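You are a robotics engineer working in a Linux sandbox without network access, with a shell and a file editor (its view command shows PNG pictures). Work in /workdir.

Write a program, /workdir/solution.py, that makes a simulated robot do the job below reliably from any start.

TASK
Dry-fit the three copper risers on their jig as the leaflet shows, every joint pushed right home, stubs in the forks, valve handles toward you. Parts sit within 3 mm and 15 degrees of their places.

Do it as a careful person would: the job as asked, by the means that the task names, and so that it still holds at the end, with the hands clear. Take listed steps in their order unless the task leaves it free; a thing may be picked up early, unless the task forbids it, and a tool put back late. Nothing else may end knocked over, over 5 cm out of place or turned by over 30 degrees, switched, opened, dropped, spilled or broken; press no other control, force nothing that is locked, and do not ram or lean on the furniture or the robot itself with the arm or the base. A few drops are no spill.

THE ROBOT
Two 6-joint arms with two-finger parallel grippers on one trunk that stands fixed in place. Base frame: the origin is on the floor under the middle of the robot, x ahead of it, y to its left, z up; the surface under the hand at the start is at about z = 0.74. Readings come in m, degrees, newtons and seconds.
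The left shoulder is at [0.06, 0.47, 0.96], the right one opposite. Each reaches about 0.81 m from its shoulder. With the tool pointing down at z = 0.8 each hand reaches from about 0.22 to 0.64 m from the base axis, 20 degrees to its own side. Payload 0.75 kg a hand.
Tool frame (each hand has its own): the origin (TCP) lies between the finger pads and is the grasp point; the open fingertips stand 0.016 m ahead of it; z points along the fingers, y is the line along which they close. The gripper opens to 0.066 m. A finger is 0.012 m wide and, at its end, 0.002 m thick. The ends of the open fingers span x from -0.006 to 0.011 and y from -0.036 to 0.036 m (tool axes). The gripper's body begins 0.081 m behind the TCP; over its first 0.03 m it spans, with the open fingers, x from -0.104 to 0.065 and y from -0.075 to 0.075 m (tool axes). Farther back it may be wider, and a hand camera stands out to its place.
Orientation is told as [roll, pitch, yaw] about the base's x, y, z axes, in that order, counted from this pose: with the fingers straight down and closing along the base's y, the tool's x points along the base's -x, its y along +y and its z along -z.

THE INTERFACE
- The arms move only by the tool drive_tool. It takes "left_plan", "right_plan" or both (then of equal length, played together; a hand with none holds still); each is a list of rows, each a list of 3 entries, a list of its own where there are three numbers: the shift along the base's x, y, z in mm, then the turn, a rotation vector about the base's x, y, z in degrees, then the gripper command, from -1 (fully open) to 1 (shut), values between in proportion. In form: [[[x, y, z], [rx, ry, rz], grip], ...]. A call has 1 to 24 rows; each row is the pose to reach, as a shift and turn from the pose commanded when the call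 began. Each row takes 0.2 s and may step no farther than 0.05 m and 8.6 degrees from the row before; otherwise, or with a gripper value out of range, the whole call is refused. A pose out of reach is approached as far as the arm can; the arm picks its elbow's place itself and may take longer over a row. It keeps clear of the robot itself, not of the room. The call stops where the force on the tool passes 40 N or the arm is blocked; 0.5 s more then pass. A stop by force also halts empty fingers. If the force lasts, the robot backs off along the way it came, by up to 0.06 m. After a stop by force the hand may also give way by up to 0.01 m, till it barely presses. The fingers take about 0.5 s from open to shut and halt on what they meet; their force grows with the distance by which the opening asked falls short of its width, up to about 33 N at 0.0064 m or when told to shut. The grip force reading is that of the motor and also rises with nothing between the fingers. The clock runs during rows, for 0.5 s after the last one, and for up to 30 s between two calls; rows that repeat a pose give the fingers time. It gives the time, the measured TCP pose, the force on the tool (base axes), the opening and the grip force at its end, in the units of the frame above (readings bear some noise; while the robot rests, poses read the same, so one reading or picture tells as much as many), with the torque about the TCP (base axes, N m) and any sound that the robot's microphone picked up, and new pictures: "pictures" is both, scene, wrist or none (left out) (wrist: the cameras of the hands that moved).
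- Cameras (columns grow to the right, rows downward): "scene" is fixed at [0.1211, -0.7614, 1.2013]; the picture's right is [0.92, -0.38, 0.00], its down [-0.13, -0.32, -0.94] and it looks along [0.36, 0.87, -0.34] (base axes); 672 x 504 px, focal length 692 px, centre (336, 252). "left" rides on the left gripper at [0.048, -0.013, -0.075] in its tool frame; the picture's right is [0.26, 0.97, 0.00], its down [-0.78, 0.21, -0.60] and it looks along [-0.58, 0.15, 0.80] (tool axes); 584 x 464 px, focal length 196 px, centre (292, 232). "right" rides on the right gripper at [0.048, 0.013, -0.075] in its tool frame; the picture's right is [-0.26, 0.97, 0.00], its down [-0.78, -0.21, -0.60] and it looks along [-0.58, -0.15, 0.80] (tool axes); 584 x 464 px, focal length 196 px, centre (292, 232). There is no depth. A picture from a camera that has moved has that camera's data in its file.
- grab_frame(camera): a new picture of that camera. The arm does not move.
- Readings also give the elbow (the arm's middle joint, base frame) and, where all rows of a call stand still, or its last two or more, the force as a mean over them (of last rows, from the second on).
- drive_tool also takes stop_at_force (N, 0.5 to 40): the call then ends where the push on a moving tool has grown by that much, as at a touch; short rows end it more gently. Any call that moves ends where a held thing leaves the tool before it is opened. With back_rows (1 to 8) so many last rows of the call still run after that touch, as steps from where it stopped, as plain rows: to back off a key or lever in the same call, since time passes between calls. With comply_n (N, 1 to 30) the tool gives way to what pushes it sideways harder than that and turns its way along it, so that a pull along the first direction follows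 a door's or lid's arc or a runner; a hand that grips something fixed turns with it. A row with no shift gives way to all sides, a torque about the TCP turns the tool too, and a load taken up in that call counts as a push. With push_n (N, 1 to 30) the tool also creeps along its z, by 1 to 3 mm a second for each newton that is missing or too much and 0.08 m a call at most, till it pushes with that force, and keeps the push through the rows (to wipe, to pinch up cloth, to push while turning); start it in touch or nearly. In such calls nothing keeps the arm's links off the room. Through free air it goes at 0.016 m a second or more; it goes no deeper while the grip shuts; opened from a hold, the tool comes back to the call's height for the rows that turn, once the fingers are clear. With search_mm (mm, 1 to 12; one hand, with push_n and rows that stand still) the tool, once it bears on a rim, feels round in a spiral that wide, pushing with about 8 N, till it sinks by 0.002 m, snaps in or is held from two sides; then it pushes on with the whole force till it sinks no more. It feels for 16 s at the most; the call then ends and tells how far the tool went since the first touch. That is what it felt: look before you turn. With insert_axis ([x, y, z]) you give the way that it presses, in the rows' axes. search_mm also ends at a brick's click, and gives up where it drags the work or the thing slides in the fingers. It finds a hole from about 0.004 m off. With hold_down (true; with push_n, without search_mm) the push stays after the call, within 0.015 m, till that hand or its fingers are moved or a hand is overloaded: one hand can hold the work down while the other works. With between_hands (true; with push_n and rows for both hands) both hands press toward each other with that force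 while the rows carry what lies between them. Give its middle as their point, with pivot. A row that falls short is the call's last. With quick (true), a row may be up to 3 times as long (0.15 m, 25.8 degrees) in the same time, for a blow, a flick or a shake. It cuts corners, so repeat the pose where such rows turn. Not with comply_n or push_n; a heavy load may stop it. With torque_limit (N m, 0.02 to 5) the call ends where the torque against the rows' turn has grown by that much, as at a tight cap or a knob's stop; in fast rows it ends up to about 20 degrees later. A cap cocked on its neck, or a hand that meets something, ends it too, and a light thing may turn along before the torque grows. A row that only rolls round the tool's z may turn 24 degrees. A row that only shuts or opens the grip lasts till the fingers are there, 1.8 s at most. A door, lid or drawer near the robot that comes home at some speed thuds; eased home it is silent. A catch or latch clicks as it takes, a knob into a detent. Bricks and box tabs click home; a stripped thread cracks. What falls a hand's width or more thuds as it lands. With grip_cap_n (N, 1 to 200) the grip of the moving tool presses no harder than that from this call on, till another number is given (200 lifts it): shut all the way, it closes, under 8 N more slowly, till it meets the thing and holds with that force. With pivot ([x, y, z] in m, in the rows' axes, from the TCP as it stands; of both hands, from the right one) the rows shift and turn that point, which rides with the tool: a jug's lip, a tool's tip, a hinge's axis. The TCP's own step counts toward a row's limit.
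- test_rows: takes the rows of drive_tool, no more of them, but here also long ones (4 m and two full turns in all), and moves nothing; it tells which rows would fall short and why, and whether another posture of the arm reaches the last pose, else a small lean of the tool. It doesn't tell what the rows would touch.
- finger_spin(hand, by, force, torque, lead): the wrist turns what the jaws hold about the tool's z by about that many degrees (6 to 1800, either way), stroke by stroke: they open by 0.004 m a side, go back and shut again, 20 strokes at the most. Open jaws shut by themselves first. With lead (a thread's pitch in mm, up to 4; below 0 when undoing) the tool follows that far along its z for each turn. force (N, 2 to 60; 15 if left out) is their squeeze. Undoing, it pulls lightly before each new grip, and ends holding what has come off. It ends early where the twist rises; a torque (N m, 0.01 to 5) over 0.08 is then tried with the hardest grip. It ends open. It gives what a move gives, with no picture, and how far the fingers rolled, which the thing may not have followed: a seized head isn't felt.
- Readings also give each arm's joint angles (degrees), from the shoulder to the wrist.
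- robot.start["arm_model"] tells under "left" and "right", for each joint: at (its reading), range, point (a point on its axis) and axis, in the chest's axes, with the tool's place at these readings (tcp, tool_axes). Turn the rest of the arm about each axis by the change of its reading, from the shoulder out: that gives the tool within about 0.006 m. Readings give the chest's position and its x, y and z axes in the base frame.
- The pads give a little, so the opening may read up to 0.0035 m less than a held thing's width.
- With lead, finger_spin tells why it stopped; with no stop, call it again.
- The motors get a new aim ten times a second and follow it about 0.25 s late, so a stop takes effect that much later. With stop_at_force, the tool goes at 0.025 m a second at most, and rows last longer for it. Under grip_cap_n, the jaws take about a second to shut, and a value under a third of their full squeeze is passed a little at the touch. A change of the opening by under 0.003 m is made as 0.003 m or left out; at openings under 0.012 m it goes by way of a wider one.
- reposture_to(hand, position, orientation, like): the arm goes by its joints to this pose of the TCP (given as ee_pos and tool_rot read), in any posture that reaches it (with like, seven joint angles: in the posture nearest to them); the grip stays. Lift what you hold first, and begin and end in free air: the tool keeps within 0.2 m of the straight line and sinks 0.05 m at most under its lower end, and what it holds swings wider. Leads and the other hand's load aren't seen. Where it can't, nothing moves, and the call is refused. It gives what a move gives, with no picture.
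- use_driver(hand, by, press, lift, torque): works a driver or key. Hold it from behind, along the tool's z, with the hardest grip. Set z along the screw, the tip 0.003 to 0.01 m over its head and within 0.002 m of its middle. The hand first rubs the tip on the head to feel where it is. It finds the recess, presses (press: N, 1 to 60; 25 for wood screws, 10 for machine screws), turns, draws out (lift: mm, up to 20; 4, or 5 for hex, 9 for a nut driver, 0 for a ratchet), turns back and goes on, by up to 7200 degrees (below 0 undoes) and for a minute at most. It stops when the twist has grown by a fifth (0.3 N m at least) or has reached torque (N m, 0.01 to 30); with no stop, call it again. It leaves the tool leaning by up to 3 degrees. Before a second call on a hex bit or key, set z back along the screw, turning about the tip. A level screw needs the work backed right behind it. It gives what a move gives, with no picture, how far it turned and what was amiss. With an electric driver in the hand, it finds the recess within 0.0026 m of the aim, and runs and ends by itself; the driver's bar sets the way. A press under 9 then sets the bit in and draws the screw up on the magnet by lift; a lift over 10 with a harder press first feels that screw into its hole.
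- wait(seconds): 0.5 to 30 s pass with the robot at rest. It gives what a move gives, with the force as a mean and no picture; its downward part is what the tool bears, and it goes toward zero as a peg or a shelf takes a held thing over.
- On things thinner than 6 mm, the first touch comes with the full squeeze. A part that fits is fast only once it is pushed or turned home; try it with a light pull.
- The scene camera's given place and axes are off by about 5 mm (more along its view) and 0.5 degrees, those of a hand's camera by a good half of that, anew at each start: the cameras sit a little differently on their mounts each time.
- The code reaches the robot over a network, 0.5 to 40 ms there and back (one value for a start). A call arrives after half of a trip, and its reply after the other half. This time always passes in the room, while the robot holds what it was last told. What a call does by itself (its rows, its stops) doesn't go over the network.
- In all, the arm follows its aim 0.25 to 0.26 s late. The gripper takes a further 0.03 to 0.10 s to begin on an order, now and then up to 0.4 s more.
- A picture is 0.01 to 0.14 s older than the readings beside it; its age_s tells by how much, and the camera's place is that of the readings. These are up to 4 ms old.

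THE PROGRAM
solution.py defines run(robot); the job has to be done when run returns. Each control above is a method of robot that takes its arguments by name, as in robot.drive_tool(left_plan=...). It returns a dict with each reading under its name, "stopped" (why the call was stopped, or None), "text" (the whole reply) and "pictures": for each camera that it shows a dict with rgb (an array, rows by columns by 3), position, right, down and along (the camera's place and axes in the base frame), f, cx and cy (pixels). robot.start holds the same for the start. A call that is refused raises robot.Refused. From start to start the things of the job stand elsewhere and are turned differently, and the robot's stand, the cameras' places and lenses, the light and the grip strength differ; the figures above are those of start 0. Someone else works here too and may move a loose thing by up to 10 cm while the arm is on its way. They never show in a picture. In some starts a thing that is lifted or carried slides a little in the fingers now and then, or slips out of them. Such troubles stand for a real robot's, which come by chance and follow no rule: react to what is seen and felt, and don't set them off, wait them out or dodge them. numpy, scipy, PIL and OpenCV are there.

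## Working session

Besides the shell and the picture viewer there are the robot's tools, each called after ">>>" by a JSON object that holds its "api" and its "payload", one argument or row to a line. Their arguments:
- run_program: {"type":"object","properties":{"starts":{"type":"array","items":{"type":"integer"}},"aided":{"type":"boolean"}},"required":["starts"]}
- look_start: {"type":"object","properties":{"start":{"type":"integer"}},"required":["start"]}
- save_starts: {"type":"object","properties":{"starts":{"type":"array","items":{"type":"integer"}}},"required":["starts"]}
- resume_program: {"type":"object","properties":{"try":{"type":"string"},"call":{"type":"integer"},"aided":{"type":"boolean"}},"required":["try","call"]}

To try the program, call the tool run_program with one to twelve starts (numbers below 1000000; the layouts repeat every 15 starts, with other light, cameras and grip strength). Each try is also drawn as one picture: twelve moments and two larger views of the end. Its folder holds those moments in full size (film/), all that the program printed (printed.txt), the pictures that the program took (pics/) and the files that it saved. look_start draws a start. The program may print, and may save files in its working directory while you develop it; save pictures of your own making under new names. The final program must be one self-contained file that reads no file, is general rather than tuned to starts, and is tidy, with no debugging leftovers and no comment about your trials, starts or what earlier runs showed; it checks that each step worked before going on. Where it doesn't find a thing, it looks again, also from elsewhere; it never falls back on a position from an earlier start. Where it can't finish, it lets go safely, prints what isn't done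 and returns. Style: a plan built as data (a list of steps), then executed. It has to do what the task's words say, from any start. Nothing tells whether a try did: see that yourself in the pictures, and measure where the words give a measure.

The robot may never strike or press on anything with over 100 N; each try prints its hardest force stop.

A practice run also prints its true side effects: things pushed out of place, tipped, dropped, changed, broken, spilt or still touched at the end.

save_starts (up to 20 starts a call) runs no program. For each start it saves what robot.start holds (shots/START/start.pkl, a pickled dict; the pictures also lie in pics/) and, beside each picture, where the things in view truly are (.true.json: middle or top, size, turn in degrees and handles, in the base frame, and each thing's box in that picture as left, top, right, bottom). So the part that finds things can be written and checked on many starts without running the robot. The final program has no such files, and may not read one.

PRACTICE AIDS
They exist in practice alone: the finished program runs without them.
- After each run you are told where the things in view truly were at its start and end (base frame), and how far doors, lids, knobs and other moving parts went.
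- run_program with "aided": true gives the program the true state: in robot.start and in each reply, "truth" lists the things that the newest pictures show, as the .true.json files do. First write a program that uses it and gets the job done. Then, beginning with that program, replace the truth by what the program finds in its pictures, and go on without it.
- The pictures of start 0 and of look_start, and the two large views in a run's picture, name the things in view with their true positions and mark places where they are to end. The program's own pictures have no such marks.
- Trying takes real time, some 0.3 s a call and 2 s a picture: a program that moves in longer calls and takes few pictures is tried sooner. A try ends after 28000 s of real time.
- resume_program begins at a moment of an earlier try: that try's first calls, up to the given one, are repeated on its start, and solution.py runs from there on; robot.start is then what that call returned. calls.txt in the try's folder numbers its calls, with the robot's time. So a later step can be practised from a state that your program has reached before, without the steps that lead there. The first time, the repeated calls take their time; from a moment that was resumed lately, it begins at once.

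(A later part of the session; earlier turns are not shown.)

>>> {"api": "run_program", "payload": {
  "starts": [78,79,80,82,84,86],
  "aided": true
}}

```text
start 78: the program ran to its end; ended at 1809 s after 873 calls; force stops 0; side effects: none; picture: runs/050_start78/film.png
truly, at the start (base frame, m): medium cut tube middle [0.408, 0.122, 0.778], turned 90.0 degrees; medium cut tube middle [0.456, 0.168, 0.778], turned 90.0 degrees; medium cut tube middle [0.504, 0.122, 0.778], turned 90.0 degrees; bright copper tee middle [0.328, 0.077, 0.749], turned 174.0 degrees; bright copper tee middle [0.371, -0.265, 0.749], turned -176.0 degrees; bright copper elbow middle [0.407, -0.018, 0.749], turned 154.0 degrees; long cut tube middle [0.614, -0.269, 0.748], turned -14.0 degrees; bright end cap middle [0.275, 0.129, 0.747], turned 118.0 degrees; long cut tube middle [0.514, -0.245, 0.754], turned 35.0 degrees; bright end cap middle [0.266, -0.102, 0.747], turned -153.0 degrees; long cut tube middle [0.442, -0.24, 0.754], turned 0.0 degrees; bright end cap middle [0.305, -0.036, 0.747], turned 60.0 degrees; short cut tube middle [0.275, 0.228, 0.762], turned 177.0 degrees; short cut tube middle [0.309, -0.119, 0.762], turned 50.0 degrees; red-handled ball valve middle [0.443, -0.145, 0.765], turned 122.0 degrees; water hammer arrester middle [0.624, 0.127, 0.78], turned 161.0 degrees
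truly, at the end (base frame, m): medium cut tube middle [0.545, -0.05, 0.8], turned 105.0 degrees; medium cut tube middle [0.545, 0.03, 0.8], turned -4.0 degrees; medium cut tube middle [0.546, -0.13, 0.797], turned 30.0 degrees; bright copper tee middle [0.537, 0.03, 0.845], turned -91.0 degrees; bright copper tee middle [0.537, -0.05, 0.845], turned 89.0 degrees; bright copper elbow middle [0.537, -0.13, 0.836], turned 90.0 degrees; long cut tube middle [0.485, -0.049, 0.845], turned 90.0 degrees; bright end cap middle [0.444, -0.049, 0.845], turned 90.0 degrees; long cut tube middle [0.484, -0.13, 0.845], turned -9.0 degrees; bright end cap middle [0.443, 0.031, 0.845], turned 90.0 degrees; long cut tube middle [0.485, 0.031, 0.845], turned -114.0 degrees; bright end cap middle [0.442, -0.13, 0.844], turned 89.0 degrees; short cut tube middle [0.545, 0.03, 0.879], turned 42.0 degrees; short cut tube middle [0.545, -0.05, 0.879], turned -42.0 degrees; red-handled ball valve middle [0.533, 0.03, 0.914], turned -91.0 degrees; water hammer arrester middle [0.542, 0.03, 0.966], turned 113.0 degrees
undone 0 []

start 79: the program ran to its end; ended at 1717 s after 698 calls; force stops 0; side effects: none; picture: runs/050_start79/film.png
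truly, at the start (base frame, m): medium cut tube middle [0.458, 0.172, 0.778], turned 90.0 degrees; medium cut tube middle [0.506, 0.218, 0.778], turned 90.0 degrees; medium cut tube middle [0.554, 0.172, 0.778], turned 90.0 degrees; bright copper tee middle [0.372, 0.17, 0.749], turned -159.0 degrees; bright copper tee middle [0.358, -0.206, 0.749], turned 157.0 degrees; bright copper elbow middle [0.463, -0.001, 0.749], turned 140.0 degrees; long cut tube middle [0.662, -0.17, 0.748], turned 22.0 degrees; bright end cap middle [0.485, -0.085, 0.747], turned 32.0 degrees; long cut tube middle [0.407, -0.109, 0.748], turned 9.0 degrees; bright end cap middle [0.314, 0.13, 0.747], turned -131.0 degrees; long cut tube middle [0.458, -0.186, 0.748], turned 3.0 degrees; bright end cap middle [0.416, 0.014, 0.747], turned 6.0 degrees; short cut tube middle [0.434, 0.35, 0.762], turned 41.0 degrees; short cut tube middle [0.539, 0.273, 0.762], turned 80.0 degrees; red-handled ball valve middle [0.651, -0.033, 0.765], turned 15.0 degrees; water hammer arrester middle [0.408, 0.289, 0.78], turned -55.0 degrees
truly, at the end (base frame, m): medium cut tube middle [0.595, 0.0, 0.801], turned 31.0 degrees; medium cut tube middle [0.595, 0.08, 0.801], turned 10.0 degrees; medium cut tube middle [0.595, -0.08, 0.797], turned 178.0 degrees; bright copper tee middle [0.588, 0.08, 0.845], turned -90.0 degrees; bright copper tee middle [0.588, 0.0, 0.845], turned 90.0 degrees; bright copper elbow middle [0.585, -0.08, 0.835], turned 90.0 degrees; long cut tube middle [0.506, -0.052, 0.748], turned 1.0 degrees; bright end cap middle [0.506, -0.113, 0.747], turned -1.0 degrees; long cut tube middle [0.536, 0.0, 0.845], turned -89.0 degrees; bright end cap middle [0.314, 0.13, 0.747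], turned -131.0 degrees; long cut tube middle [0.537, 0.08, 0.845], turned -89.0 degrees; bright end cap middle [0.327, 0.002, 0.747], turned -130.0 degrees; short cut tube middle [0.434, 0.35, 0.762], turned 41.0 degrees; short cut tube middle [0.539, 0.273, 0.762], turned 80.0 degrees; red-handled ball valve middle [0.655, -0.191, 0.765], turned 16.0 degrees; water hammer arrester middle [0.408, 0.289, 0.78], turned -55.0 degrees
Trouble: stopped in row 10 (right hand): the held thing left the tool; the commanded pose is now the measured one.
Trouble: the long tube of the hot riser does not go in.
Trouble: a long tube lies where no hand can take it.
Trouble: a long tube lies where no hand can take it.
Trouble: a long tube lies where no hand can take it.
Trouble: a long tube lies where no hand can take it.
Trouble: a long tube lies where no hand can take it.
Trouble: a long tube lies where no hand can take it.
Trouble: a long tube lies where no hand can take it.
Trouble: a long tube lies where no hand can take it.
undone 17 ['mount long tube of the return riser', 'mount cap of the cold riser', 'mount cap of the hot riser']

start 80: the program ran to its end; ended at 2350 s after 872 calls; force stops 0; side effects: rs tee2 on the floor; picture: runs/050_start80/film.png
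truly, at the start (base frame, m): medium cut tube middle [0.508, 0.222, 0.778], turned 90.0 degrees; medium cut tube middle [0.556, 0.268, 0.778], turned 90.0 degrees; medium cut tube middle [0.604, 0.222, 0.778], turned 90.0 degrees; bright copper tee middle [0.422, 0.128, 0.749], turned -142.0 degrees; bright copper tee middle [0.413, -0.131, 0.749], turned 177.0 degrees; bright copper elbow middle [0.478, 0.053, 0.749], turned 171.0 degrees; long cut tube middle [0.677, -0.165, 0.748], turned -11.0 degrees; bright end cap middle [0.517, 0.306, 0.747], turned 143.0 degrees; long cut tube middle [0.59, -0.14, 0.754], turned 0.0 degrees; bright end cap middle [0.423, -0.186, 0.747], turned -78.0 degrees; long cut tube middle [0.526, -0.142, 0.754], turned 14.0 degrees; bright end cap middle [0.445, -0.041, 0.747], turned -143.0 degrees; short cut tube middle [0.463, 0.326, 0.762], turned -16.0 degrees; short cut tube middle [0.42, 0.228, 0.762], turned -154.0 degrees; red-handled ball valve middle [0.479, -0.098, 0.765], turned 167.0 degrees; water hammer arrester middle [0.388, 0.335, 0.78], turned 104.0 degrees
truly, at the end (base frame, m): medium cut tube middle [0.645, 0.13, 0.8], turned -23.0 degrees; medium cut tube middle [0.645, -0.03, 0.797], turned -9.0 degrees; medium cut tube middle [0.645, 0.05, 0.8], turned 11.0 degrees; bright copper tee middle [0.637, 0.05, 0.845], turned 90.0 degrees; bright copper elbow middle [0.478, 0.053, 0.749], turned 171.0 degrees; long cut tube middle [0.677, -0.165, 0.748], turned -11.0 degrees; bright end cap middle [0.517, 0.306, 0.747], turned 143.0 degrees; long cut tube middle [0.59, -0.14, 0.754], turned 0.0 degrees; bright end cap middle [0.423, -0.186, 0.747], turned -78.0 degrees; long cut tube middle [0.526, -0.142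, 0.754], turned 14.0 degrees; bright end cap middle [0.445, -0.041, 0.747], turned -143.0 degrees; short cut tube middle [0.463, 0.326, 0.762], turned -16.0 degrees; short cut tube middle [0.42, 0.228, 0.762], turned -154.0 degrees; red-handled ball valve middle [0.479, -0.098, 0.765], turned 167.0 degrees; water hammer arrester middle [0.388, 0.335, 0.78], turned 104.0 degrees; blue-handled ball valve middle [0.397, 0.024, 0.765], turned 166.0 degrees
Trouble: stopped in row 8 (left hand): the held thing left the tool; the commanded pose is now the measured one.
Trouble: stopped in row 9 (left hand): the held thing left the tool; the commanded pose is now the measured one.
Trouble: no tee is to be found.
Trouble: no tee is to be found.
Trouble: no tee is to be found.
Trouble: no tee is to be found.
Trouble: a tee lies where no hand can take it.
Trouble: no tee is to be found.
Trouble: no tee is to be found.
Trouble: no tee is to be found.
undone 22 ['mount tee of the hot riser', 'mount elbow of the return riser', 'make_room']

start 82: the program ran to its end; ended at 2148 s after 1031 calls; force stops 0; side effects: none; picture: runs/050_start82/film.png
truly, at the start (base frame, m): medium cut tube middle [0.408, 0.172, 0.778], turned 90.0 degrees; medium cut tube middle [0.456, 0.218, 0.778], turned 90.0 degrees; medium cut tube middle [0.504, 0.172, 0.778], turned 90.0 degrees; bright copper tee middle [0.305, 0.221, 0.749], turned -162.0 degrees; bright copper tee middle [0.302, -0.183, 0.749], turned 139.0 degrees; bright copper elbow middle [0.392, -0.057, 0.749], turned 173.0 degrees; long cut tube middle [0.642, -0.187, 0.748], turned 26.0 degrees; bright end cap middle [0.359, 0.216, 0.747], turned 111.0 degrees; long cut tube middle [0.558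, -0.202, 0.754], turned -162.0 degrees; bright end cap middle [0.602, 0.072, 0.747], turned -8.0 degrees; long cut tube middle [0.442, -0.19, 0.754], turned 0.0 degrees; bright end cap middle [0.473, 0.137, 0.747], turned 28.0 degrees; short cut tube middle [0.364, 0.264, 0.762], turned 168.0 degrees; short cut tube middle [0.386, 0.332, 0.762], turned 49.0 degrees; red-handled ball valve middle [0.385, -0.137, 0.765], turned 13.0 degrees; water hammer arrester middle [0.42, 0.098, 0.78], turned 131.0 degrees
truly, at the end (base frame, m): medium cut tube middle [0.545, 0.0, 0.8], turned 131.0 degrees; medium cut tube middle [0.546, -0.08, 0.797], turned -28.0 degrees; medium cut tube middle [0.545, 0.08, 0.8], turned -14.0 degrees; bright copper tee middle [0.537, 0.08, 0.845], turned -91.0 degrees; bright copper tee middle [0.537, 0.0, 0.845], turned 90.0 degrees; bright copper elbow middle [0.537, -0.08, 0.836], turned 89.0 degrees; long cut tube middle [0.483, -0.079, 0.845], turned -82.0 degrees; bright end cap middle [0.443, 0.08, 0.845], turned -90.0 degrees; long cut tube middle [0.485, 0.0, 0.845], turned -101.0 degrees; bright end cap middle [0.444, 0.0, 0.845], turned -90.0 degrees; long cut tube middle [0.484, 0.08, 0.845], turned -90.0 degrees; bright end cap middle [0.442, -0.079, 0.844], turned 89.0 degrees; short cut tube middle [0.545, 0.0, 0.879], turned 77.0 degrees; short cut tube middle [0.545, 0.08, 0.879], turned -41.0 degrees; red-handled ball valve middle [0.534, 0.08, 0.914], turned -90.0 degrees; water hammer arrester middle [0.545, 0.079, 0.966], turned 135.0 degrees
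undone 0 []

start 84: the program ran to its end; ended at 2548 s after 1172 calls; force stops 0; side effects: none; picture: runs/050_start84/film.png
truly, at the start (base frame, m): medium cut tube middle [0.508, 0.122, 0.778], turned 90.0 degrees; medium cut tube middle [0.556, 0.168, 0.778], turned 90.0 degrees; medium cut tube middle [0.604, 0.122, 0.778], turned 90.0 degrees; bright copper tee middle [0.409, 0.108, 0.749], turned -176.0 degrees; bright copper tee middle [0.386, -0.23, 0.749], turned 149.0 degrees; bright copper elbow middle [0.513, -0.026, 0.749], turned 132.0 degrees; long cut tube middle [0.69, -0.271, 0.748], turned -11.0 degrees; bright end cap middle [0.411, 0.164, 0.747], turned 102.0 degrees; long cut tube middle [0.613, -0.246, 0.754], turned 178.0 degrees; bright end cap middle [0.368, 0.183, 0.747], turned -126.0 degrees; long cut tube middle [0.493, -0.235, 0.748], turned -5.0 degrees; bright end cap middle [0.431, -0.104, 0.747], turned -177.0 degrees; short cut tube middle [0.436, -0.161, 0.762], turned -41.0 degrees; short cut tube middle [0.537, -0.106, 0.762], turned -9.0 degrees; red-handled ball valve middle [0.471, -0.259, 0.765], turned 176.0 degrees; water hammer arrester middle [0.539, 0.038, 0.78], turned 40.0 degrees
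truly, at the end (base frame, m): medium cut tube middle [0.645, -0.05, 0.8], turned 100.0 degrees; medium cut tube middle [0.646, -0.13, 0.797], turned -47.0 degrees; medium cut tube middle [0.645, 0.03, 0.8], turned 8.0 degrees; bright copper tee middle [0.637, 0.03, 0.845], turned 89.0 degrees; bright copper tee middle [0.637, -0.05, 0.845], turned -90.0 degrees; bright copper elbow middle [0.636, -0.13, 0.837], turned 89.0 degrees; long cut tube middle [0.583, -0.129, 0.845], turned 85.0 degrees; bright end cap middle [0.542, -0.129, 0.843], turned 88.0 degrees; long cut tube middle [0.584, 0.03, 0.845], turned -91.0 degrees; bright end cap middle [0.543, 0.031, 0.845], turned 89.0 degrees; long cut tube middle [0.584, -0.05, 0.845], turned 90.0 degrees; bright end cap middle [0.543, -0.05, 0.845], turned 91.0 degrees; short cut tube middle [0.645, -0.05, 0.879], turned -20.0 degrees; short cut tube middle [0.645, 0.03, 0.879], turned -54.0 degrees; red-handled ball valve middle [0.633, 0.03, 0.914], turned -91.0 degrees; water hammer arrester middle [0.644, -0.05, 0.966], turned -96.0 degrees
Trouble: a blue valve is not where it was.
Trouble: a blue valve is not where it was.
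Trouble: stopped in row 2 (right hand): the held thing left the tool; the commanded pose is now the measured one.
undone 0 []

start 86: the program ran to its end; ended at 1928 s after 903 calls; force stops 6, the hardest at 58 N; side effects: none; picture: runs/050_start86/film.png
truly, at the start (base frame, m): medium cut tube middle [0.458, 0.072, 0.778], turned 90.0 degrees; medium cut tube middle [0.506, 0.118, 0.778], turned 90.0 degrees; medium cut tube middle [0.554, 0.072, 0.778], turned 90.0 degrees; bright copper tee middle [0.388, 0.029, 0.749], turned -154.0 degrees; bright copper tee middle [0.419, -0.311, 0.749], turned -174.0 degrees; bright copper elbow middle [0.403, -0.113, 0.749], turned 169.0 degrees; long cut tube middle [0.674, -0.256, 0.748], turned -4.0 degrees; bright end cap middle [0.394, -0.178, 0.747], turned -46.0 degrees; long cut tube middle [0.479, -0.169, 0.748], turned 17.0 degrees; bright end cap middle [0.335, 0.119, 0.747], turned 3.0 degrees; long cut tube middle [0.461, -0.28, 0.748], turned 0.0 degrees; bright end cap middle [0.621, -0.361, 0.747], turned -175.0 degrees; short cut tube middle [0.349, 0.194, 0.762], turned 77.0 degrees; short cut tube middle [0.711, 0.11, 0.762], turned 179.0 degrees; red-handled ball valve middle [0.33, -0.176, 0.765], turned 21.0 degrees; water hammer arrester middle [0.645, -0.024, 0.78], turned 150.0 degrees
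truly, at the end (base frame, m): medium cut tube middle [0.595, -0.1, 0.8], turned 146.0 degrees; medium cut tube middle [0.596, -0.18, 0.797], turned 114.0 degrees; medium cut tube middle [0.595, -0.02, 0.8], turned -4.0 degrees; bright copper tee middle [0.587, -0.1, 0.845], turned -89.0 degrees; bright copper tee middle [0.587, -0.02, 0.845], turned 91.0 degrees; bright copper elbow middle [0.587, -0.18, 0.836], turned 90.0 degrees; long cut tube middle [0.535, -0.021, 0.845], turned 91.0 degrees; bright end cap middle [0.491, -0.179, 0.844], turned 91.0 degrees; long cut tube middle [0.534, -0.1, 0.845], turned 96.0 degrees; bright end cap middle [0.493, -0.1, 0.845], turned 90.0 degrees; long cut tube middle [0.533, -0.179, 0.845], turned 40.0 degrees; bright end cap middle [0.494, -0.021, 0.845], turned 90.0 degrees; short cut tube middle [0.595, -0.099, 0.879], turned -1.0 degrees; short cut tube middle [0.595, -0.02, 0.879], turned 156.0 degrees; red-handled ball valve middle [0.583, -0.02, 0.914], turned -90.0 degrees; water hammer arrester middle [0.594, -0.02, 0.966], turned -71.0 degrees
Trouble: stopped in row 3 (left hand): the force on the tool passed its limit at 50 N (the readings are from after the stop); the commanded pose is now the measured one.
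Trouble: stopped in row 3 (left hand): the force on the tool passed its limit at 47 N (the readings are from after the stop); the commanded pose is now the measured one.
Trouble: stopped in row 3 (left hand): the force on the tool passed its limit at 47 N (the readings are from after the stop); the commanded pose is now the measured one.
Trouble: stopped in row 3 (left hand): the force on the tool passed its limit at 58 N (the readings are from after the stop); the commanded pose is now the measured one.
Trouble: stopped in row 4 (left hand): the force on the tool passed its limit at 41 N (the readings are from after the stop); the commanded pose is now the measured one.
Trouble: stopped in row 3 (left hand): the force on the tool passed its limit at 40 N (the readings are from after the stop); the commanded pose is now the measured one.
undone 0 []
```

```bash
cd /workdir; python3 tmp/fin.py 050_start78 050_start82 050_start84 050_start86; grep -n "RECOVER\|==\|take" runs/050_start79/exp.txt | cut -c1-220 | head -60
```

```text
050_start78 873 16 worst 3.0 R-long(2,0,0)=2.3 H-arrester(-3,0,0)=3.0
050_start82 1031 16 worst 2.0 R-cap(1,1,-1)=2.0
050_start84 1172 16 worst 2.6 R-cap(1,1,-2)=2.6
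050_start86 903 16 worst 1.8
2:[71 243s] == survey jig [604.37   4.27 754.28] missing [] clock 174 cpu 17 mem 499
3:[71 258s] take long tube@[66, -170] R c12.9 hold[0, 0, 33] d12 az22/t25/r89 > az-80/t0/r-0
7:[86 313s] take long tube@[-260, -20] R c6.6 hold[0, 0, 61] d12 az100/t30/r-180 > az57/t60/r1
11:[94 337s] RECOVER stopped in row 10 (right hand): the held thing left the tool; the commanded pose is now the measured one ['work', 'tow', 'bring', 'go', 'move', 'play']
13:[108 384s] == recovered, missing [] clock 280 cpu 37 mem 499
14:[108 392s] take long tube@[-189, -110] R c9.3 hold[0, 0, 47] d12 az99/t39/r-0 > az51/t50/r-179
30:[148 515s] RECOVER a red valve is not where it was []
33:[165 563s] == recovered, missing [] clock 414 cpu 51 mem 499
34:[165 612s] take medium tube@[-137, 172] L c14.3 hold[0, 0, 59] d12 az-0/t40/r179 > az-60/t40/r180
58:[220 767s] == mount cold medium tube -> [] clock 547 cpu 97 mem 499
59:[220 776s] take medium tube@[-90, 219] L c5.5 hold[0, 0, 52] d12 az0/t50/r-0 > az-78/t50/r-0
76:[255 865s] == mount hot medium tube -> [] clock 619 cpu 108 mem 528
77:[255 868s] take medium tube@[-41, 172] L c3.7 hold[0, 0, 38] d2 az-90/t30/r-0 > az0/t30/r-0
81:[270 904s] take medium tube@[-260, 69] R c3.6 hold[0, 0, 31] d8 az80/t60/r0 > az78/t60/r0
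98:[302 981s] == mount return medium tube -> [] clock 716 cpu 117 mem 528
99:[302 984s] take tee@[-238, -206] R c6.7 hold[0, 0, 44] d12 az-112/t30/r-179 > az70/t60/r0
103:[318 1035s] take tee@[-259, 70] L c4.9 hold[0, 0, 44] d8 az-80/t50/r-0 > az-60/t50/r-0
118:[350 1106s] == mount cold tee -> [] clock 812 cpu 124 mem 528
119:[350 1107s] take tee@[-224, 170] L c5.8 hold[0, 0, 44] d12 az112/t20/r-180 > az-90/t70/r-0
134:[380 1173s] == mount hot tee -> [] clock 866 cpu 128 mem 528
135:[380 1173s] take elbow@[-133, -1] R c10.2 hold[-22, 0, 28] d12 az4/t20/r-2 > az-100/t20/r-0
139:[394 1215s] take elbow@[-231, -201] R c8.7 hold[-22, 0, 28] d12 az171/t20/r-180 > az70/t90/r-90
154:[425 1292s] == mount return elbow -> [] clock 954 cpu 132 mem 528
155:[425 1310s] take long tube@[-230, -90] L c7.4 hold[0, 0, 61] d12 az-80/t40/r-180 > az-7/t40/r170
173:[460 1416s] == mount cold long tube -> [] clock 1046 cpu 154 mem 528
174:[460 1423s] take long tube@[-137, -187] R c7.4 hold[0, 0, 89] d12 az-87/t0/r-180 > az-40/t0/r-0
178:[475 1462s] take long tube@[-190, -60] L c6.0 hold[0, 0, 54] d12 az-40/t20/r180 > az-16/t21/r162
233:[561 1626s] RECOVER the long tube of the hot riser does not go in ['work', 'mount', 'fasten']
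235:[567 1642s] == recovered, missing [] clock 1229 cpu 174 mem 528
237:[575 1668s] == review hot tee -> [] clock 1258 cpu 176 mem 528
238:[575 1671s] take long tube@[-240, 210] L c7.8 hold[0, 0, 54] d12 az60/t20/r0 > az-16/t21/r-18
256:[611 1753s] == mount hot long tube -> [] clock 1326 cpu 182 mem 528
257:[611 1761s] RECOVER a long tube lies where no hand can take it ['work', 'mount', 'fetch', 'next_move']
259:[624 1799s] == recovered, missing [] clock 1374 cpu 193 mem 528
260:[624 1818s] RECOVER a long tube lies where no hand can take it ['work', 'mount', 'fetch', 'next_move']
262:[634 1859s] == recovered, missing [] clock 1422 cpu 215 mem 528
263:[634 1876s] RECOVER a long tube lies where no hand can take it ['work', 'mount', 'fetch', 'next_move']
265:[643 1913s] == recovered, missing [] clock 1462 cpu 235 mem 528
266:[643 1934s] RECOVER a long tube lies where no hand can take it ['work', 'mount', 'fetch', 'next_move']
268:[655 1986s] == recovered, missing [] clock 1524 cpu 259 mem 528
269:[655 2003s] RECOVER a long tube lies where no hand can take it ['work', 'mount', 'fetch', 'next_move']
271:[666 2053s] == recovered, missing [] clock 1573 cpu 279 mem 528
272:[666 2069s] RECOVER a long tube lies where no hand can take it ['work', 'mount', 'fetch', 'next_move']
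274:[675 2107s] == recovered, missing [] clock 1612 cpu 298 mem 528
275:[675 2123s] RECOVER a long tube lies where no hand can take it ['work', 'mount', 'fetch', 'next_move']
277:[685 2165s] == recovered, missing [] clock 1661 cpu 318 mem 528
278:[685 2181s] RECOVER a long tube lies where no hand can take it ['work', 'mount', 'fetch', 'next_move']
280:[698 2229s] == recovered, missing [] clock 1717 cpu 336 mem 528
281:[698 2241s] RECOVER None None
282:[698 2241s] == recovered, missing [] clock 1717 cpu 346 mem 528
```

```bash
cd /workdir && grep -n "RECOVER\|==\|take" runs/050_start80/exp.txt | cut -c1-220 | head -40; echo; grep -n -B6 -A3 "RECOVER" runs/050_start86/exp.txt | cut -c1-240 | head -90
```

```text
2:[68 232s] == survey jig [649.3   55.2  759.28] missing [] clock 164 cpu 17 mem 456
3:[68 272s] take medium tube@[-41, 171] L c11.9 hold[0, 0, 59] d12 az10/t50/r180 > az-65/t50/r-180
19:[100 391s] == mount cold medium tube -> [] clock 253 cpu 47 mem 456
20:[100 396s] take medium tube@[-137, 173] L c4.5 hold[0, 0, 31] d12 az40/t60/r-0 > az-71/t60/r0
41:[139 492s] == mount hot medium tube -> [] clock 324 cpu 54 mem 456
42:[139 495s] take medium tube@[-90, 218] L c8.2 hold[0, 0, 31] d2 az50/t50/r-0 > az-20/t50/r0
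46:[155 538s] take medium tube@[-269, -111] R c8.1 hold[0, 0, 59] d12 az90/t70/r-0 > az66/t70/r-0
62:[187 611s] == mount return medium tube -> [] clock 426 cpu 64 mem 456
63:[187 615s] take tee@[-233, -182] R c7.1 hold[0, 0, 6] d12 az-92/t21/r-179 > az70/t70/r-0
67:[203 661s] take tee@[-269, -109] L c4.3 hold[0, 0, 44] d2 az-34/t60/r0 > az-15/t60/r0
70:[213 683s] RECOVER stopped in row 8 (left hand): the held thing left the tool; the commanded pose is now the measured one ['work', 'mount', 'fetch', 'take', 'slide', 'move', 'play']
73:[270 874s] == recovered, missing ['tee'] clock 664 cpu 99 mem 456
74:[270 876s] take tee@[-224, 79] L c30.4 hold[-19, 0, 25] d12 az38/t40/r-0 > az-50/t90/r-90
77:[280 892s] RECOVER stopped in row 9 (left hand): the held thing left the tool; the commanded pose is now the measured one ['work', 'mount', 'fetch', 'take', 'slide', 'move', 'play']
79:[334 1069s] == recovered, missing ['tee'] clock 839 cpu 129 mem 456
80:[334 1070s] take tee@[-249, 63] L c6.7 hold[0, 0, 6] d12 az-55/t41/r-179 > az-29/t50/r0
84:[349 1107s] take tee@[-248, 88] L c4.1 hold[0, 0, 44] d2 az-134/t60/r0 > az-15/t60/r0
99:[380 1183s] == mount cold tee -> [] clock 930 cpu 133 mem 456
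100:[380 1183s] RECOVER no tee is to be found ['work', 'mount', 'fetch', 'next_move']
102:[450 1379s] == recovered, missing ['tee'] clock 1121 cpu 160 mem 456
103:[450 1386s] RECOVER no tee is to be found ['work', 'mount', 'fetch', 'next_move']
105:[518 1570s] == recovered, missing ['tee'] clock 1315 cpu 196 mem 456
106:[518 1577s] RECOVER no tee is to be found ['work', 'mount', 'fetch', 'next_move']
108:[583 1747s] == recovered, missing ['tee'] clock 1498 cpu 231 mem 456
109:[583 1755s] RECOVER no tee is to be found ['work', 'mount', 'fetch', 'next_move']
111:[605 1813s] == recovered, missing [] clock 1564 cpu 247 mem 456
112:[605 1823s] RECOVER a tee lies where no hand can take it ['work', 'mount', 'fetch', 'next_move']
114:[667 2004s] == recovered, missing ['tee'] clock 1747 cpu 283 mem 456
115:[667 2014s] RECOVER no tee is to be found ['work', 'mount', 'fetch', 'next_move']
117:[739 2228s] == recovered, missing ['tee'] clock 1956 cpu 319 mem 456
118:[739 2238s] RECOVER no tee is to be found ['work', 'mount', 'fetch', 'next_move']
120:[807 2452s] == recovered, missing ['tee'] clock 2154 cpu 356 mem 456
121:[807 2461s] RECOVER no tee is to be found ['work', 'mount', 'fetch', 'next_move']
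123:[872 2679s] == recovered, missing ['tee'] clock 2350 cpu 396 mem 456
124:[872 2688s] RECOVER None None
125:[872 2688s] == recovered, missing ['tee'] clock 2350 cpu 405 mem 456

24-[118 403s]      lay [ 0.3 -0.2  1. ]
25-[120 404s]   meas [ 0.4 -0.3  0.5] tilt 0 0.66 0.69 bias [-0.4  1.2  0.6] slip [ 0.8 -0.2 -3.1] [ 0. -1. -0.] flan[-0.1 0.1 0.2|-0 -0 0] medi(595,-100,801 t0 y144)
26-[125 412s]   fault None 0.68 0.69 flan[-0.3 0.3 0.1|-0 -0 0] medi[0.3 0.5 -1.0|-4 1 -0] rel -1.1 medi(595,-100,800 t0 y144)
27-[125 413s] == mount cold medium tube -> [] clock 294 cpu 43 mem 534
28-[125 421s] take medium tube@[-41, 172] L c6.3 hold[0, 0, 45] d12 az10/t61/r0 > az-72/t60/r0
29-[128 434s]    !! ['stopped in row 3 (left hand): the force on the tool passed its limit at 50 N (the readings are from after the stop); the commanded pose is now the measured one']
30:[128 434s] RECOVER stopped in row 3 (left hand): the force on the tool passed its limit at 50 N (the readings are from after the stop); the commanded pose is now the measured one ['work', 'mount', 'fetch', 'take', 'approach', 'go', 'move
31-[128 434s] == recovered, missing [] clock 310 cpu 51 mem 534
32-[128 443s] take medium tube@[-89, 219] L c8.9 hold[0, 0, 59] d12 az-11/t50/r-0 > az-66/t50/r0
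33-[130 451s]    !! ['stopped in row 3 (left hand): the force on the tool passed its limit at 47 N (the readings are from after the stop); the commanded pose is now the measured one']
34:[130 451s] RECOVER stopped in row 3 (left hand): the force on the tool passed its limit at 47 N (the readings are from after the stop); the commanded pose is now the measured one ['work', 'mount', 'fetch', 'take', 'approach', 'go', 'move
35-[130 451s] == recovered, missing [] clock 321 cpu 60 mem 534
36-[130 460s] take medium tube@[-89, 219] L c9.1 hold[0, 0, 59] d8 az-11/t60/r180 > az-72/t60/r-180
37-[132 469s]    !! ['stopped in row 3 (left hand): the force on the tool passed its limit at 47 N (the readings are from after the stop); the commanded pose is now the measured one']
38:[132 469s] RECOVER stopped in row 3 (left hand): the force on the tool passed its limit at 47 N (the readings are from after the stop); the commanded pose is now the measured one ['work', 'mount', 'fetch', 'take', 'approach', 'go', 'move
39-[132 469s] == recovered, missing [] clock 332 cpu 69 mem 534
40-[132 480s] take medium tube@[-89, 219] L c9.1 hold[0, 0, 59] d12 az39/t50/r-0 > az-66/t50/r0
41-[134 488s]    !! ['stopped in row 3 (left hand): the force on the tool passed its limit at 58 N (the readings are from after the stop); the commanded pose is now the measured one']
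42:[134 488s] RECOVER stopped in row 3 (left hand): the force on the tool passed its limit at 58 N (the readings are from after the stop); the commanded pose is now the measured one ['work', 'mount', 'fetch', 'take', 'approach', 'go', 'move
43-[134 488s] == recovered, missing [] clock 344 cpu 80 mem 534
44-[134 502s] take medium tube@[-41, 172] L c9.4 hold[0, 0, 59] d8 az10/t61/r-180 > az-72/t60/r-180
45-[136 514s]    !! ['stopped in row 4 (left hand): the force on the tool passed its limit at 41 N (the readings are from after the stop); the commanded pose is now the measured one']
46:[136 514s] RECOVER stopped in row 4 (left hand): the force on the tool passed its limit at 41 N (the readings are from after the stop); the commanded pose is now the measured one ['work', 'mount', 'fetch', 'take', 'approach', 'go', 'move
47-[136 514s] == recovered, missing [] clock 360 cpu 93 mem 534
48-[136 529s] take medium tube@[-41, 172] L c10.3 hold[0, 0, 59] d12 az-20/t50/r1 > az-66/t50/r0
49-[138 540s]    !! ['stopped in row 3 (left hand): the force on the tool passed its limit at 40 N (the readings are from after the stop); the commanded pose is now the measured one']
50:[138 540s] RECOVER stopped in row 3 (left hand): the force on the tool passed its limit at 40 N (the readings are from after the stop); the commanded pose is now the measured one ['work', 'mount', 'fetch', 'take', 'approach', 'go', 'move
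51-[138 540s] == recovered, missing [] clock 376 cpu 108 mem 534
52-[138 560s] take medium tube@[-41, 172] L c10.9 hold[0, 0, 45] d12 az20/t61/r0 > az-72/t60/r0
53-[141 572s]   sight True 0.70 [0.5 0.8 2.4] [0. 0. 0.] [556.7  70.9 779.9] medi(554,72,778 t0 y90)
--
417-[886 2486s]   fault None 0.68 0.51 long[0.2 -0.5 0.4|-0 -0 -0] cap[-1.4 -0.3 0.4|0 1 2] rel 1.6 medi(595,-100,800 t0 y146) tee(587,-100,845 t0 y-89) long(534,-100,845 t90 y96) cap(493,-100,845 t90 y90) shor(595,-99,879 t0 y-1)
418-[886 2487s] == review cold cap -> [] clock 1874 cpu 239 mem 534
419-[894 2510s]   fault None 0.58 0.47 long[-0.7 -1.3 0.2|-0 -0 1] cap[-0.7 -1.7 0.4|-0 1 0] rel 0.0 medi(595,-20,800 t0 y-4) tee(587,-20,845 t180 y91) long(535,-21,845 t90 y91) cap(494,-21,845 t90 y90) shor(595,-20,879 t0 y156) red (583,-2
420-[894 2510s] == review hot cap -> [] clock 1897 cpu 241 mem 534
421-[902 2534s]   fault None 0.61 0.60 long[-1.0 0.7 0.2|0 -2 -0] cap[-0.5 0.9 -0.4|0 -2 2] rel -0.4 medi(596,-180,797 t1 y114) elbo(587,-180,836 t90 y90) cap(491,-179,844 t91 y91) long(533,-179,845 t91 y40)
422-[902 2534s] == review return cap -> [] clock 1923 cpu 243 mem 534
423:[902 2534s] RECOVER None None
424-[902 2534s] == recovered, missing [] clock 1923 cpu 243 mem 534
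425-[903 2539s] UNDONE []
```

```bash
cd /workdir && cat tmp/lg.py; sed -n 1,28p runs/050_start86/exp.txt | cut -c1-200; python3 tmp/lg.py 050_start86 118 142 left
```

```text
import pickle,sys
run,a,b=sys.argv[1],int(sys.argv[2]),int(sys.argv[3]); side=sys.argv[4] if len(sys.argv)>4 else 'right'
L=pickle.load(open(f'/workdir/runs/{run}/log.pkl','rb'))
for i in range(a,b+1):
    n,k,r=L[i-1]
    if n!='drive_tool':
        print(i,n,[(t['name'][:10],t['centre'],t['tilt'],t['yaw']) for t in r.get('truth',[]) if 'long' in t['name']]); continue
    p=k.get(side+'_plan')
    print(i,len(p) if p else 0,p and [round(x,1) for x in p[-1][0]],p and round(p[-1][2],2),r[side+'_ee_pos'],r[side+'_tool_rot'],r[side+'_wrist_force'],r[side+'_width'],r[side+'_grasp_force'],r[side+'_joint angles'],r['stopped'] or '')
[66 214s] search done, missing [] ['long[673, -259, 750]', 'cap[620, -364, 749]', 'cap[394, -179, 748]', 'elbo[403, -114, 748]', 'long[479, -171, 748]', 'cap[337, 118, 748]', 'shor[714, 107, 763]', 'l
[66 214s] == survey jig [ 595.7  -102.44  759.02] missing [] clock 153 cpu 16 mem 534
[66 230s] take arrester@[49, 76] R c6.3 hold[0, 0, 66] d8 az60/t50/r0 > az99/t50/r-0
[69 244s]   sight True 0.75 [0.3 0.7 0.3] [ 0. -0.  0.] [645.6 -26.1 782.5] arre(645,-24,780 t0 y150)
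[76 260s]   width 0.0256
[82 278s]   set down
[82 285s] take arrester@[-95, 73] R c3.4 hold[0, 0, 42] d2 az9/t31/r180 > az180/t30/r-180
[85 296s]   sight True 0.66 [0.4 0.  0.8] [-0. -0. -0.] [501.8 -28.9 782.6] arre(334,-278,780 t0 y-170)
[88 303s]   width 0.0256
[95 325s]   set down
[95 333s] take medium tube@[-138, 173] R c6.2 hold[0, 0, 45] d12 az30/t40/r0 > az83/t40/r-0
[98 346s]   sight True 0.77 [3.  1.1 1.2] [-0.  0.  0.] [461.9  72.7 778.1] medi(458,72,778 t0 y90)
[102 354s]   width 0.0146
[105 373s]   watch d169 axis72 own95
[107 375s]   meas [ 1.3 -3.3 28.2] tilt 1 0.67 0.64 bias [-0.3  0.7  0.8] slip [ 1.  -0.1 -3. ] [ 0.  1. -0.] flan[0.1 0.0 0.3|0 -0 0] medi(596,-104,830 t1 y143)
[108 379s]      hover [15.   1.1]
[110 381s]   meas [ 1.2 -0.7 15. ] tilt 1 0.64 0.65 bias [-0.2  1.1  0.8] slip [ 1.2 -0.2 -3.1] [ 0.  1. -0.] flan[-0.0 0.1 0.3|0 -0 0] medi(596,-101,816 t1 y144)
[111 383s]      hover [14.   0.7]
[112 385s]      push to 9.7 0.5N -> 11.1 aside 1.3 [-2.0, -1.3, 2.4]
[113 392s]      push to 9.7 2.5N -> 5.0 aside 0.4 [-0.8, -0.3, 1.1]
[115 394s]   meas [ 0.4 -0.3  6. ] tilt 1 0.66 0.69 bias [-0.4  1.   0.2] slip [ 1.  -0.2 -3.2] [ 0. -1. -0.] flan[-0.1 0.1 0.2|-0 -0 0] medi(595,-100,807 t1 y143)
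[116 397s]      push to 1.0 2N -> 0.1 aside 0.5 [2.7, 1.0, 2.3]
[117 400s]      push to -0.5 5N -> -0.8 aside 0.5 [1.7, -0.9, 6.7]
[118 403s]      lay [ 0.3 -0.2  1. ]
[120 404s]   meas [ 0.4 -0.3  0.5] tilt 0 0.66 0.69 bias [-0.4  1.2  0.6] slip [ 0.8 -0.2 -3.1] [ 0. -1. -0.] flan[-0.1 0.1 0.2|-0 -0 0] medi(595,-100,801 t0 y144)
[125 412s]   fault None 0.68 0.69 flan[-0.3 0.3 0.1|-0 -0 0] medi[0.3 0.5 -1.0|-4 1 -0] rel -1.1 medi(595,-100,800 t0 y144)
[125 413s] == mount cold medium tube -> [] clock 294 cpu 43 mem 534
[125 421s] take medium tube@[-41, 172] L c6.3 hold[0, 0, 45] d12 az10/t61/r0 > az-72/t60/r0
118 0 None None [0.5536, -0.0013, 0.8043] [-18.3, -49.9, 13.6] [0.1, -0.5, 0.1] 0.0661 0.0 [52.7, 59.8, 0.0, 56.6, -61.6, 37.7, 100.1] 
119 grab_frame [('long cut t', [0.674, -0.256, 0.748], 90, -4.0), ('long cut t', [0.479, -0.169, 0.748], 90, 17.0), ('long cut t', [0.461, -0.28, 0.748], 90, 0.0)]
120 grab_frame [('long cut t', [0.674, -0.256, 0.748], 90, -4.0), ('long cut t', [0.479, -0.169, 0.748], 90, 17.0), ('long cut t', [0.461, -0.28, 0.748], 90, 0.0)]
121 0 None None [0.5536, -0.0013, 0.8043] [-18.3, -49.9, 13.6] [0.2, -0.2, -0.6] 0.0661 0.1 [52.7, 59.7, 0.0, 56.6, -61.6, 37.7, 100.1] 
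122 0 None None [0.5534, -0.0012, 0.8044] [-18.4, -49.9, 13.6] [-0.4, -0.7, -0.8] 0.0661 0.0 [52.7, 59.7, 0.0, 56.6, -61.6, 37.7, 100.1] 
123 0 None None [0.5534, -0.0013, 0.8045] [-18.4, -49.9, 13.6] [0.8, 0.4, 0.3] 0.0661 0.0 [52.8, 59.7, 0.0, 56.6, -61.6, 37.7, 100.1] 
124 grab_frame [('long cut t', [0.674, -0.256, 0.748], 90, -4.0), ('long cut t', [0.479, -0.169, 0.748], 90, 17.0), ('long cut t', [0.461, -0.28, 0.748], 90, 0.0)]
125 grab_frame [('long cut t', [0.674, -0.256, 0.748], 90, -4.0), ('long cut t', [0.479, -0.169, 0.748], 90, 17.0), ('long cut t', [0.461, -0.28, 0.748], 90, 0.0)]
126 0 None None [0.5534, -0.0015, 0.8049] [-18.5, -49.9, 13.7] [0.4, -0.1, -0.5] 0.0661 0.0 [52.8, 59.7, 0.0, 56.6, -61.6, 37.7, 100.1] 
127 2 [0.0, 0.0, 0.0] 0.18 [0.5535, -0.0031, 0.8056] [-18.3, -50.3, 12.9] [0.2, 0.4, -0.6] 0.0317 28.2 [52.8, 59.7, 0.0, 56.6, -62.1, 37.3, 99.9] 
128 11 [-36.7, 82.0, 1.5] 0.18 [0.5532, -0.0027, 0.806] [-18.1, -50.9, 11.3] [4.6, -3.2, 0.6] 0.0311 26.5 [52.6, 59.0, 0.0, 58.4, -64.1, 35.7, 100.8] stopped in row 3 (left hand): the force on the tool passed its limit at 50 N (the readings are from after the stop); the commanded pose is now the measured one
129 2 [0.0, 0.0, 0.0] 0.18 [0.5533, -0.0029, 0.8058] [-17.6, -50.9, 10.9] [-1.6, 3.3, -0.1] 0.031 26.7 [52.7, 59.2, 0.0, 57.9, -63.6, 36.2, 100.0] 
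130 12 [-76.7, 145.2, 22.6] 0.18 [0.553, -0.0025, 0.8061] [-17.6, -51.2, 10.1] [6.0, -3.3, 0.0] 0.031 26.4 [52.5, 58.7, 0.0, 59.0, -64.8, 35.1, 100.7] stopped in row 3 (left hand): the force on the tool passed its limit at 47 N (the readings are from after the stop); the commanded pose is now the measured one
131 2 [0.0, 0.0, 0.0] 0.18 [0.5531, -0.003, 0.8059] [-16.6, -51.2, 9.5] [-6.4, 5.8, 1.2] 0.0308 26.0 [52.7, 59.1, 0.0, 58.1, -63.8, 35.9, 99.3] 
132 24 [-79.6, 128.4, 17.2] 0.18 [0.5527, -0.0025, 0.8064] [-16.7, -51.4, 8.5] [4.1, -0.4, -1.2] 0.0308 26.5 [52.5, 58.5, 0.0, 59.4, -64.9, 34.6, 99.8] stopped in row 3 (left hand): the force on the tool passed its limit at 47 N (the readings are from after the stop); the commanded pose is now the measured one
133 2 [0.0, 0.0, 0.0] 0.18 [0.5529, -0.0027, 0.8062] [-16.6, -51.5, 8.5] [2.2, 0.0, -0.3] 0.0308 25.0 [52.5, 58.6, 0.0, 59.2, -64.9, 34.9, 99.8] 
134 13 [-74.7, 107.8, 21.8] 0.18 [0.5523, -0.0022, 0.8065] [-17.5, -51.2, 9.4] [4.2, -1.2, -0.9] 0.0311 26.5 [52.4, 58.4, 0.0, 59.7, -65.0, 34.5, 100.5] stopped in row 3 (left hand): the force on the tool passed its limit at 58 N (the readings are from after the stop); the commanded pose is now the measured one
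135 2 [0.0, 0.0, 0.0] 0.18 [0.5524, -0.0024, 0.8063] [-17.3, -51.2, 9.2] [1.9, -2.0, -0.1] 0.031 26.6 [52.4, 58.4, 0.0, 59.5, -64.7, 34.5, 100.2] 
136 24 [-33.9, 77.2, 11.9] 0.18 [0.5493, -0.0021, 0.8094] [-5.1, -53.4, -6.4] [-7.3, 8.5, 3.5] 0.029 10.9 [52.7, 57.6, 0.0, 60.8, -66.1, 34.4, 91.9] stopped in row 4 (left hand): the force on the tool passed its limit at 41 N (the readings are from after the stop); the commanded pose is now the measured one
137 2 [0.0, 0.0, 0.0] 0.18 [0.5495, -0.0023, 0.8093] [-5.6, -53.2, -5.4] [-8.6, 9.5, 3.8] 0.029 11.5 [52.8, 57.7, 0.0, 60.4, -65.4, 34.8, 91.8] 
138 11 [-21.6, 103.2, 22.5] 0.18 [0.5377, -0.0025, 0.8158] [-6.9, -53.2, -4.3] [-17.4, 16.7, 8.8] 0.0259 3.5 [53.7, 55.3, 0.0, 64.0, -67.3, 34.6, 95.3] stopped in row 3 (left hand): the force on the tool passed its limit at 40 N (the readings are from after the stop); the commanded pose is now the measured one
139 2 [0.0, 0.0, 0.0] 0.18 [0.5377, -0.003, 0.8156] [-6.9, -53.2, -4.0] [-16.5, 13.2, 8.0] 0.0263 4.2 [53.8, 55.6, 0.0, 63.6, -66.9, 35.0, 95.1] 
140 10 [-19.8, 73.6, -8.0] 0.18 [0.5235, 0.0731, 0.8021] [4.4, -57.8, 17.9] [-0.8, 1.8, -0.5] 0.0277 0.0 [56.4, 61.5, 0.0, 56.8, -64.7, 67.1, 107.3] 
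141 grab_frame [('long cut t', [0.674, -0.256, 0.748], 90, -4.0), ('long cut t', [0.479, -0.169, 0.748], 90, 17.0), ('long cut t', [0.461, -0.28, 0.748], 90, 0.0)]
142 10 [29.5, 11.7, -13.9] 0.18 [0.5523, 0.0848, 0.7858] [4.6, -57.8, 18.0] [-3.1, 2.8, -1.3] 0.0277 0.1 [53.3, 65.6, 0.0, 51.7, -65.0, 65.4, 105.0] 
```

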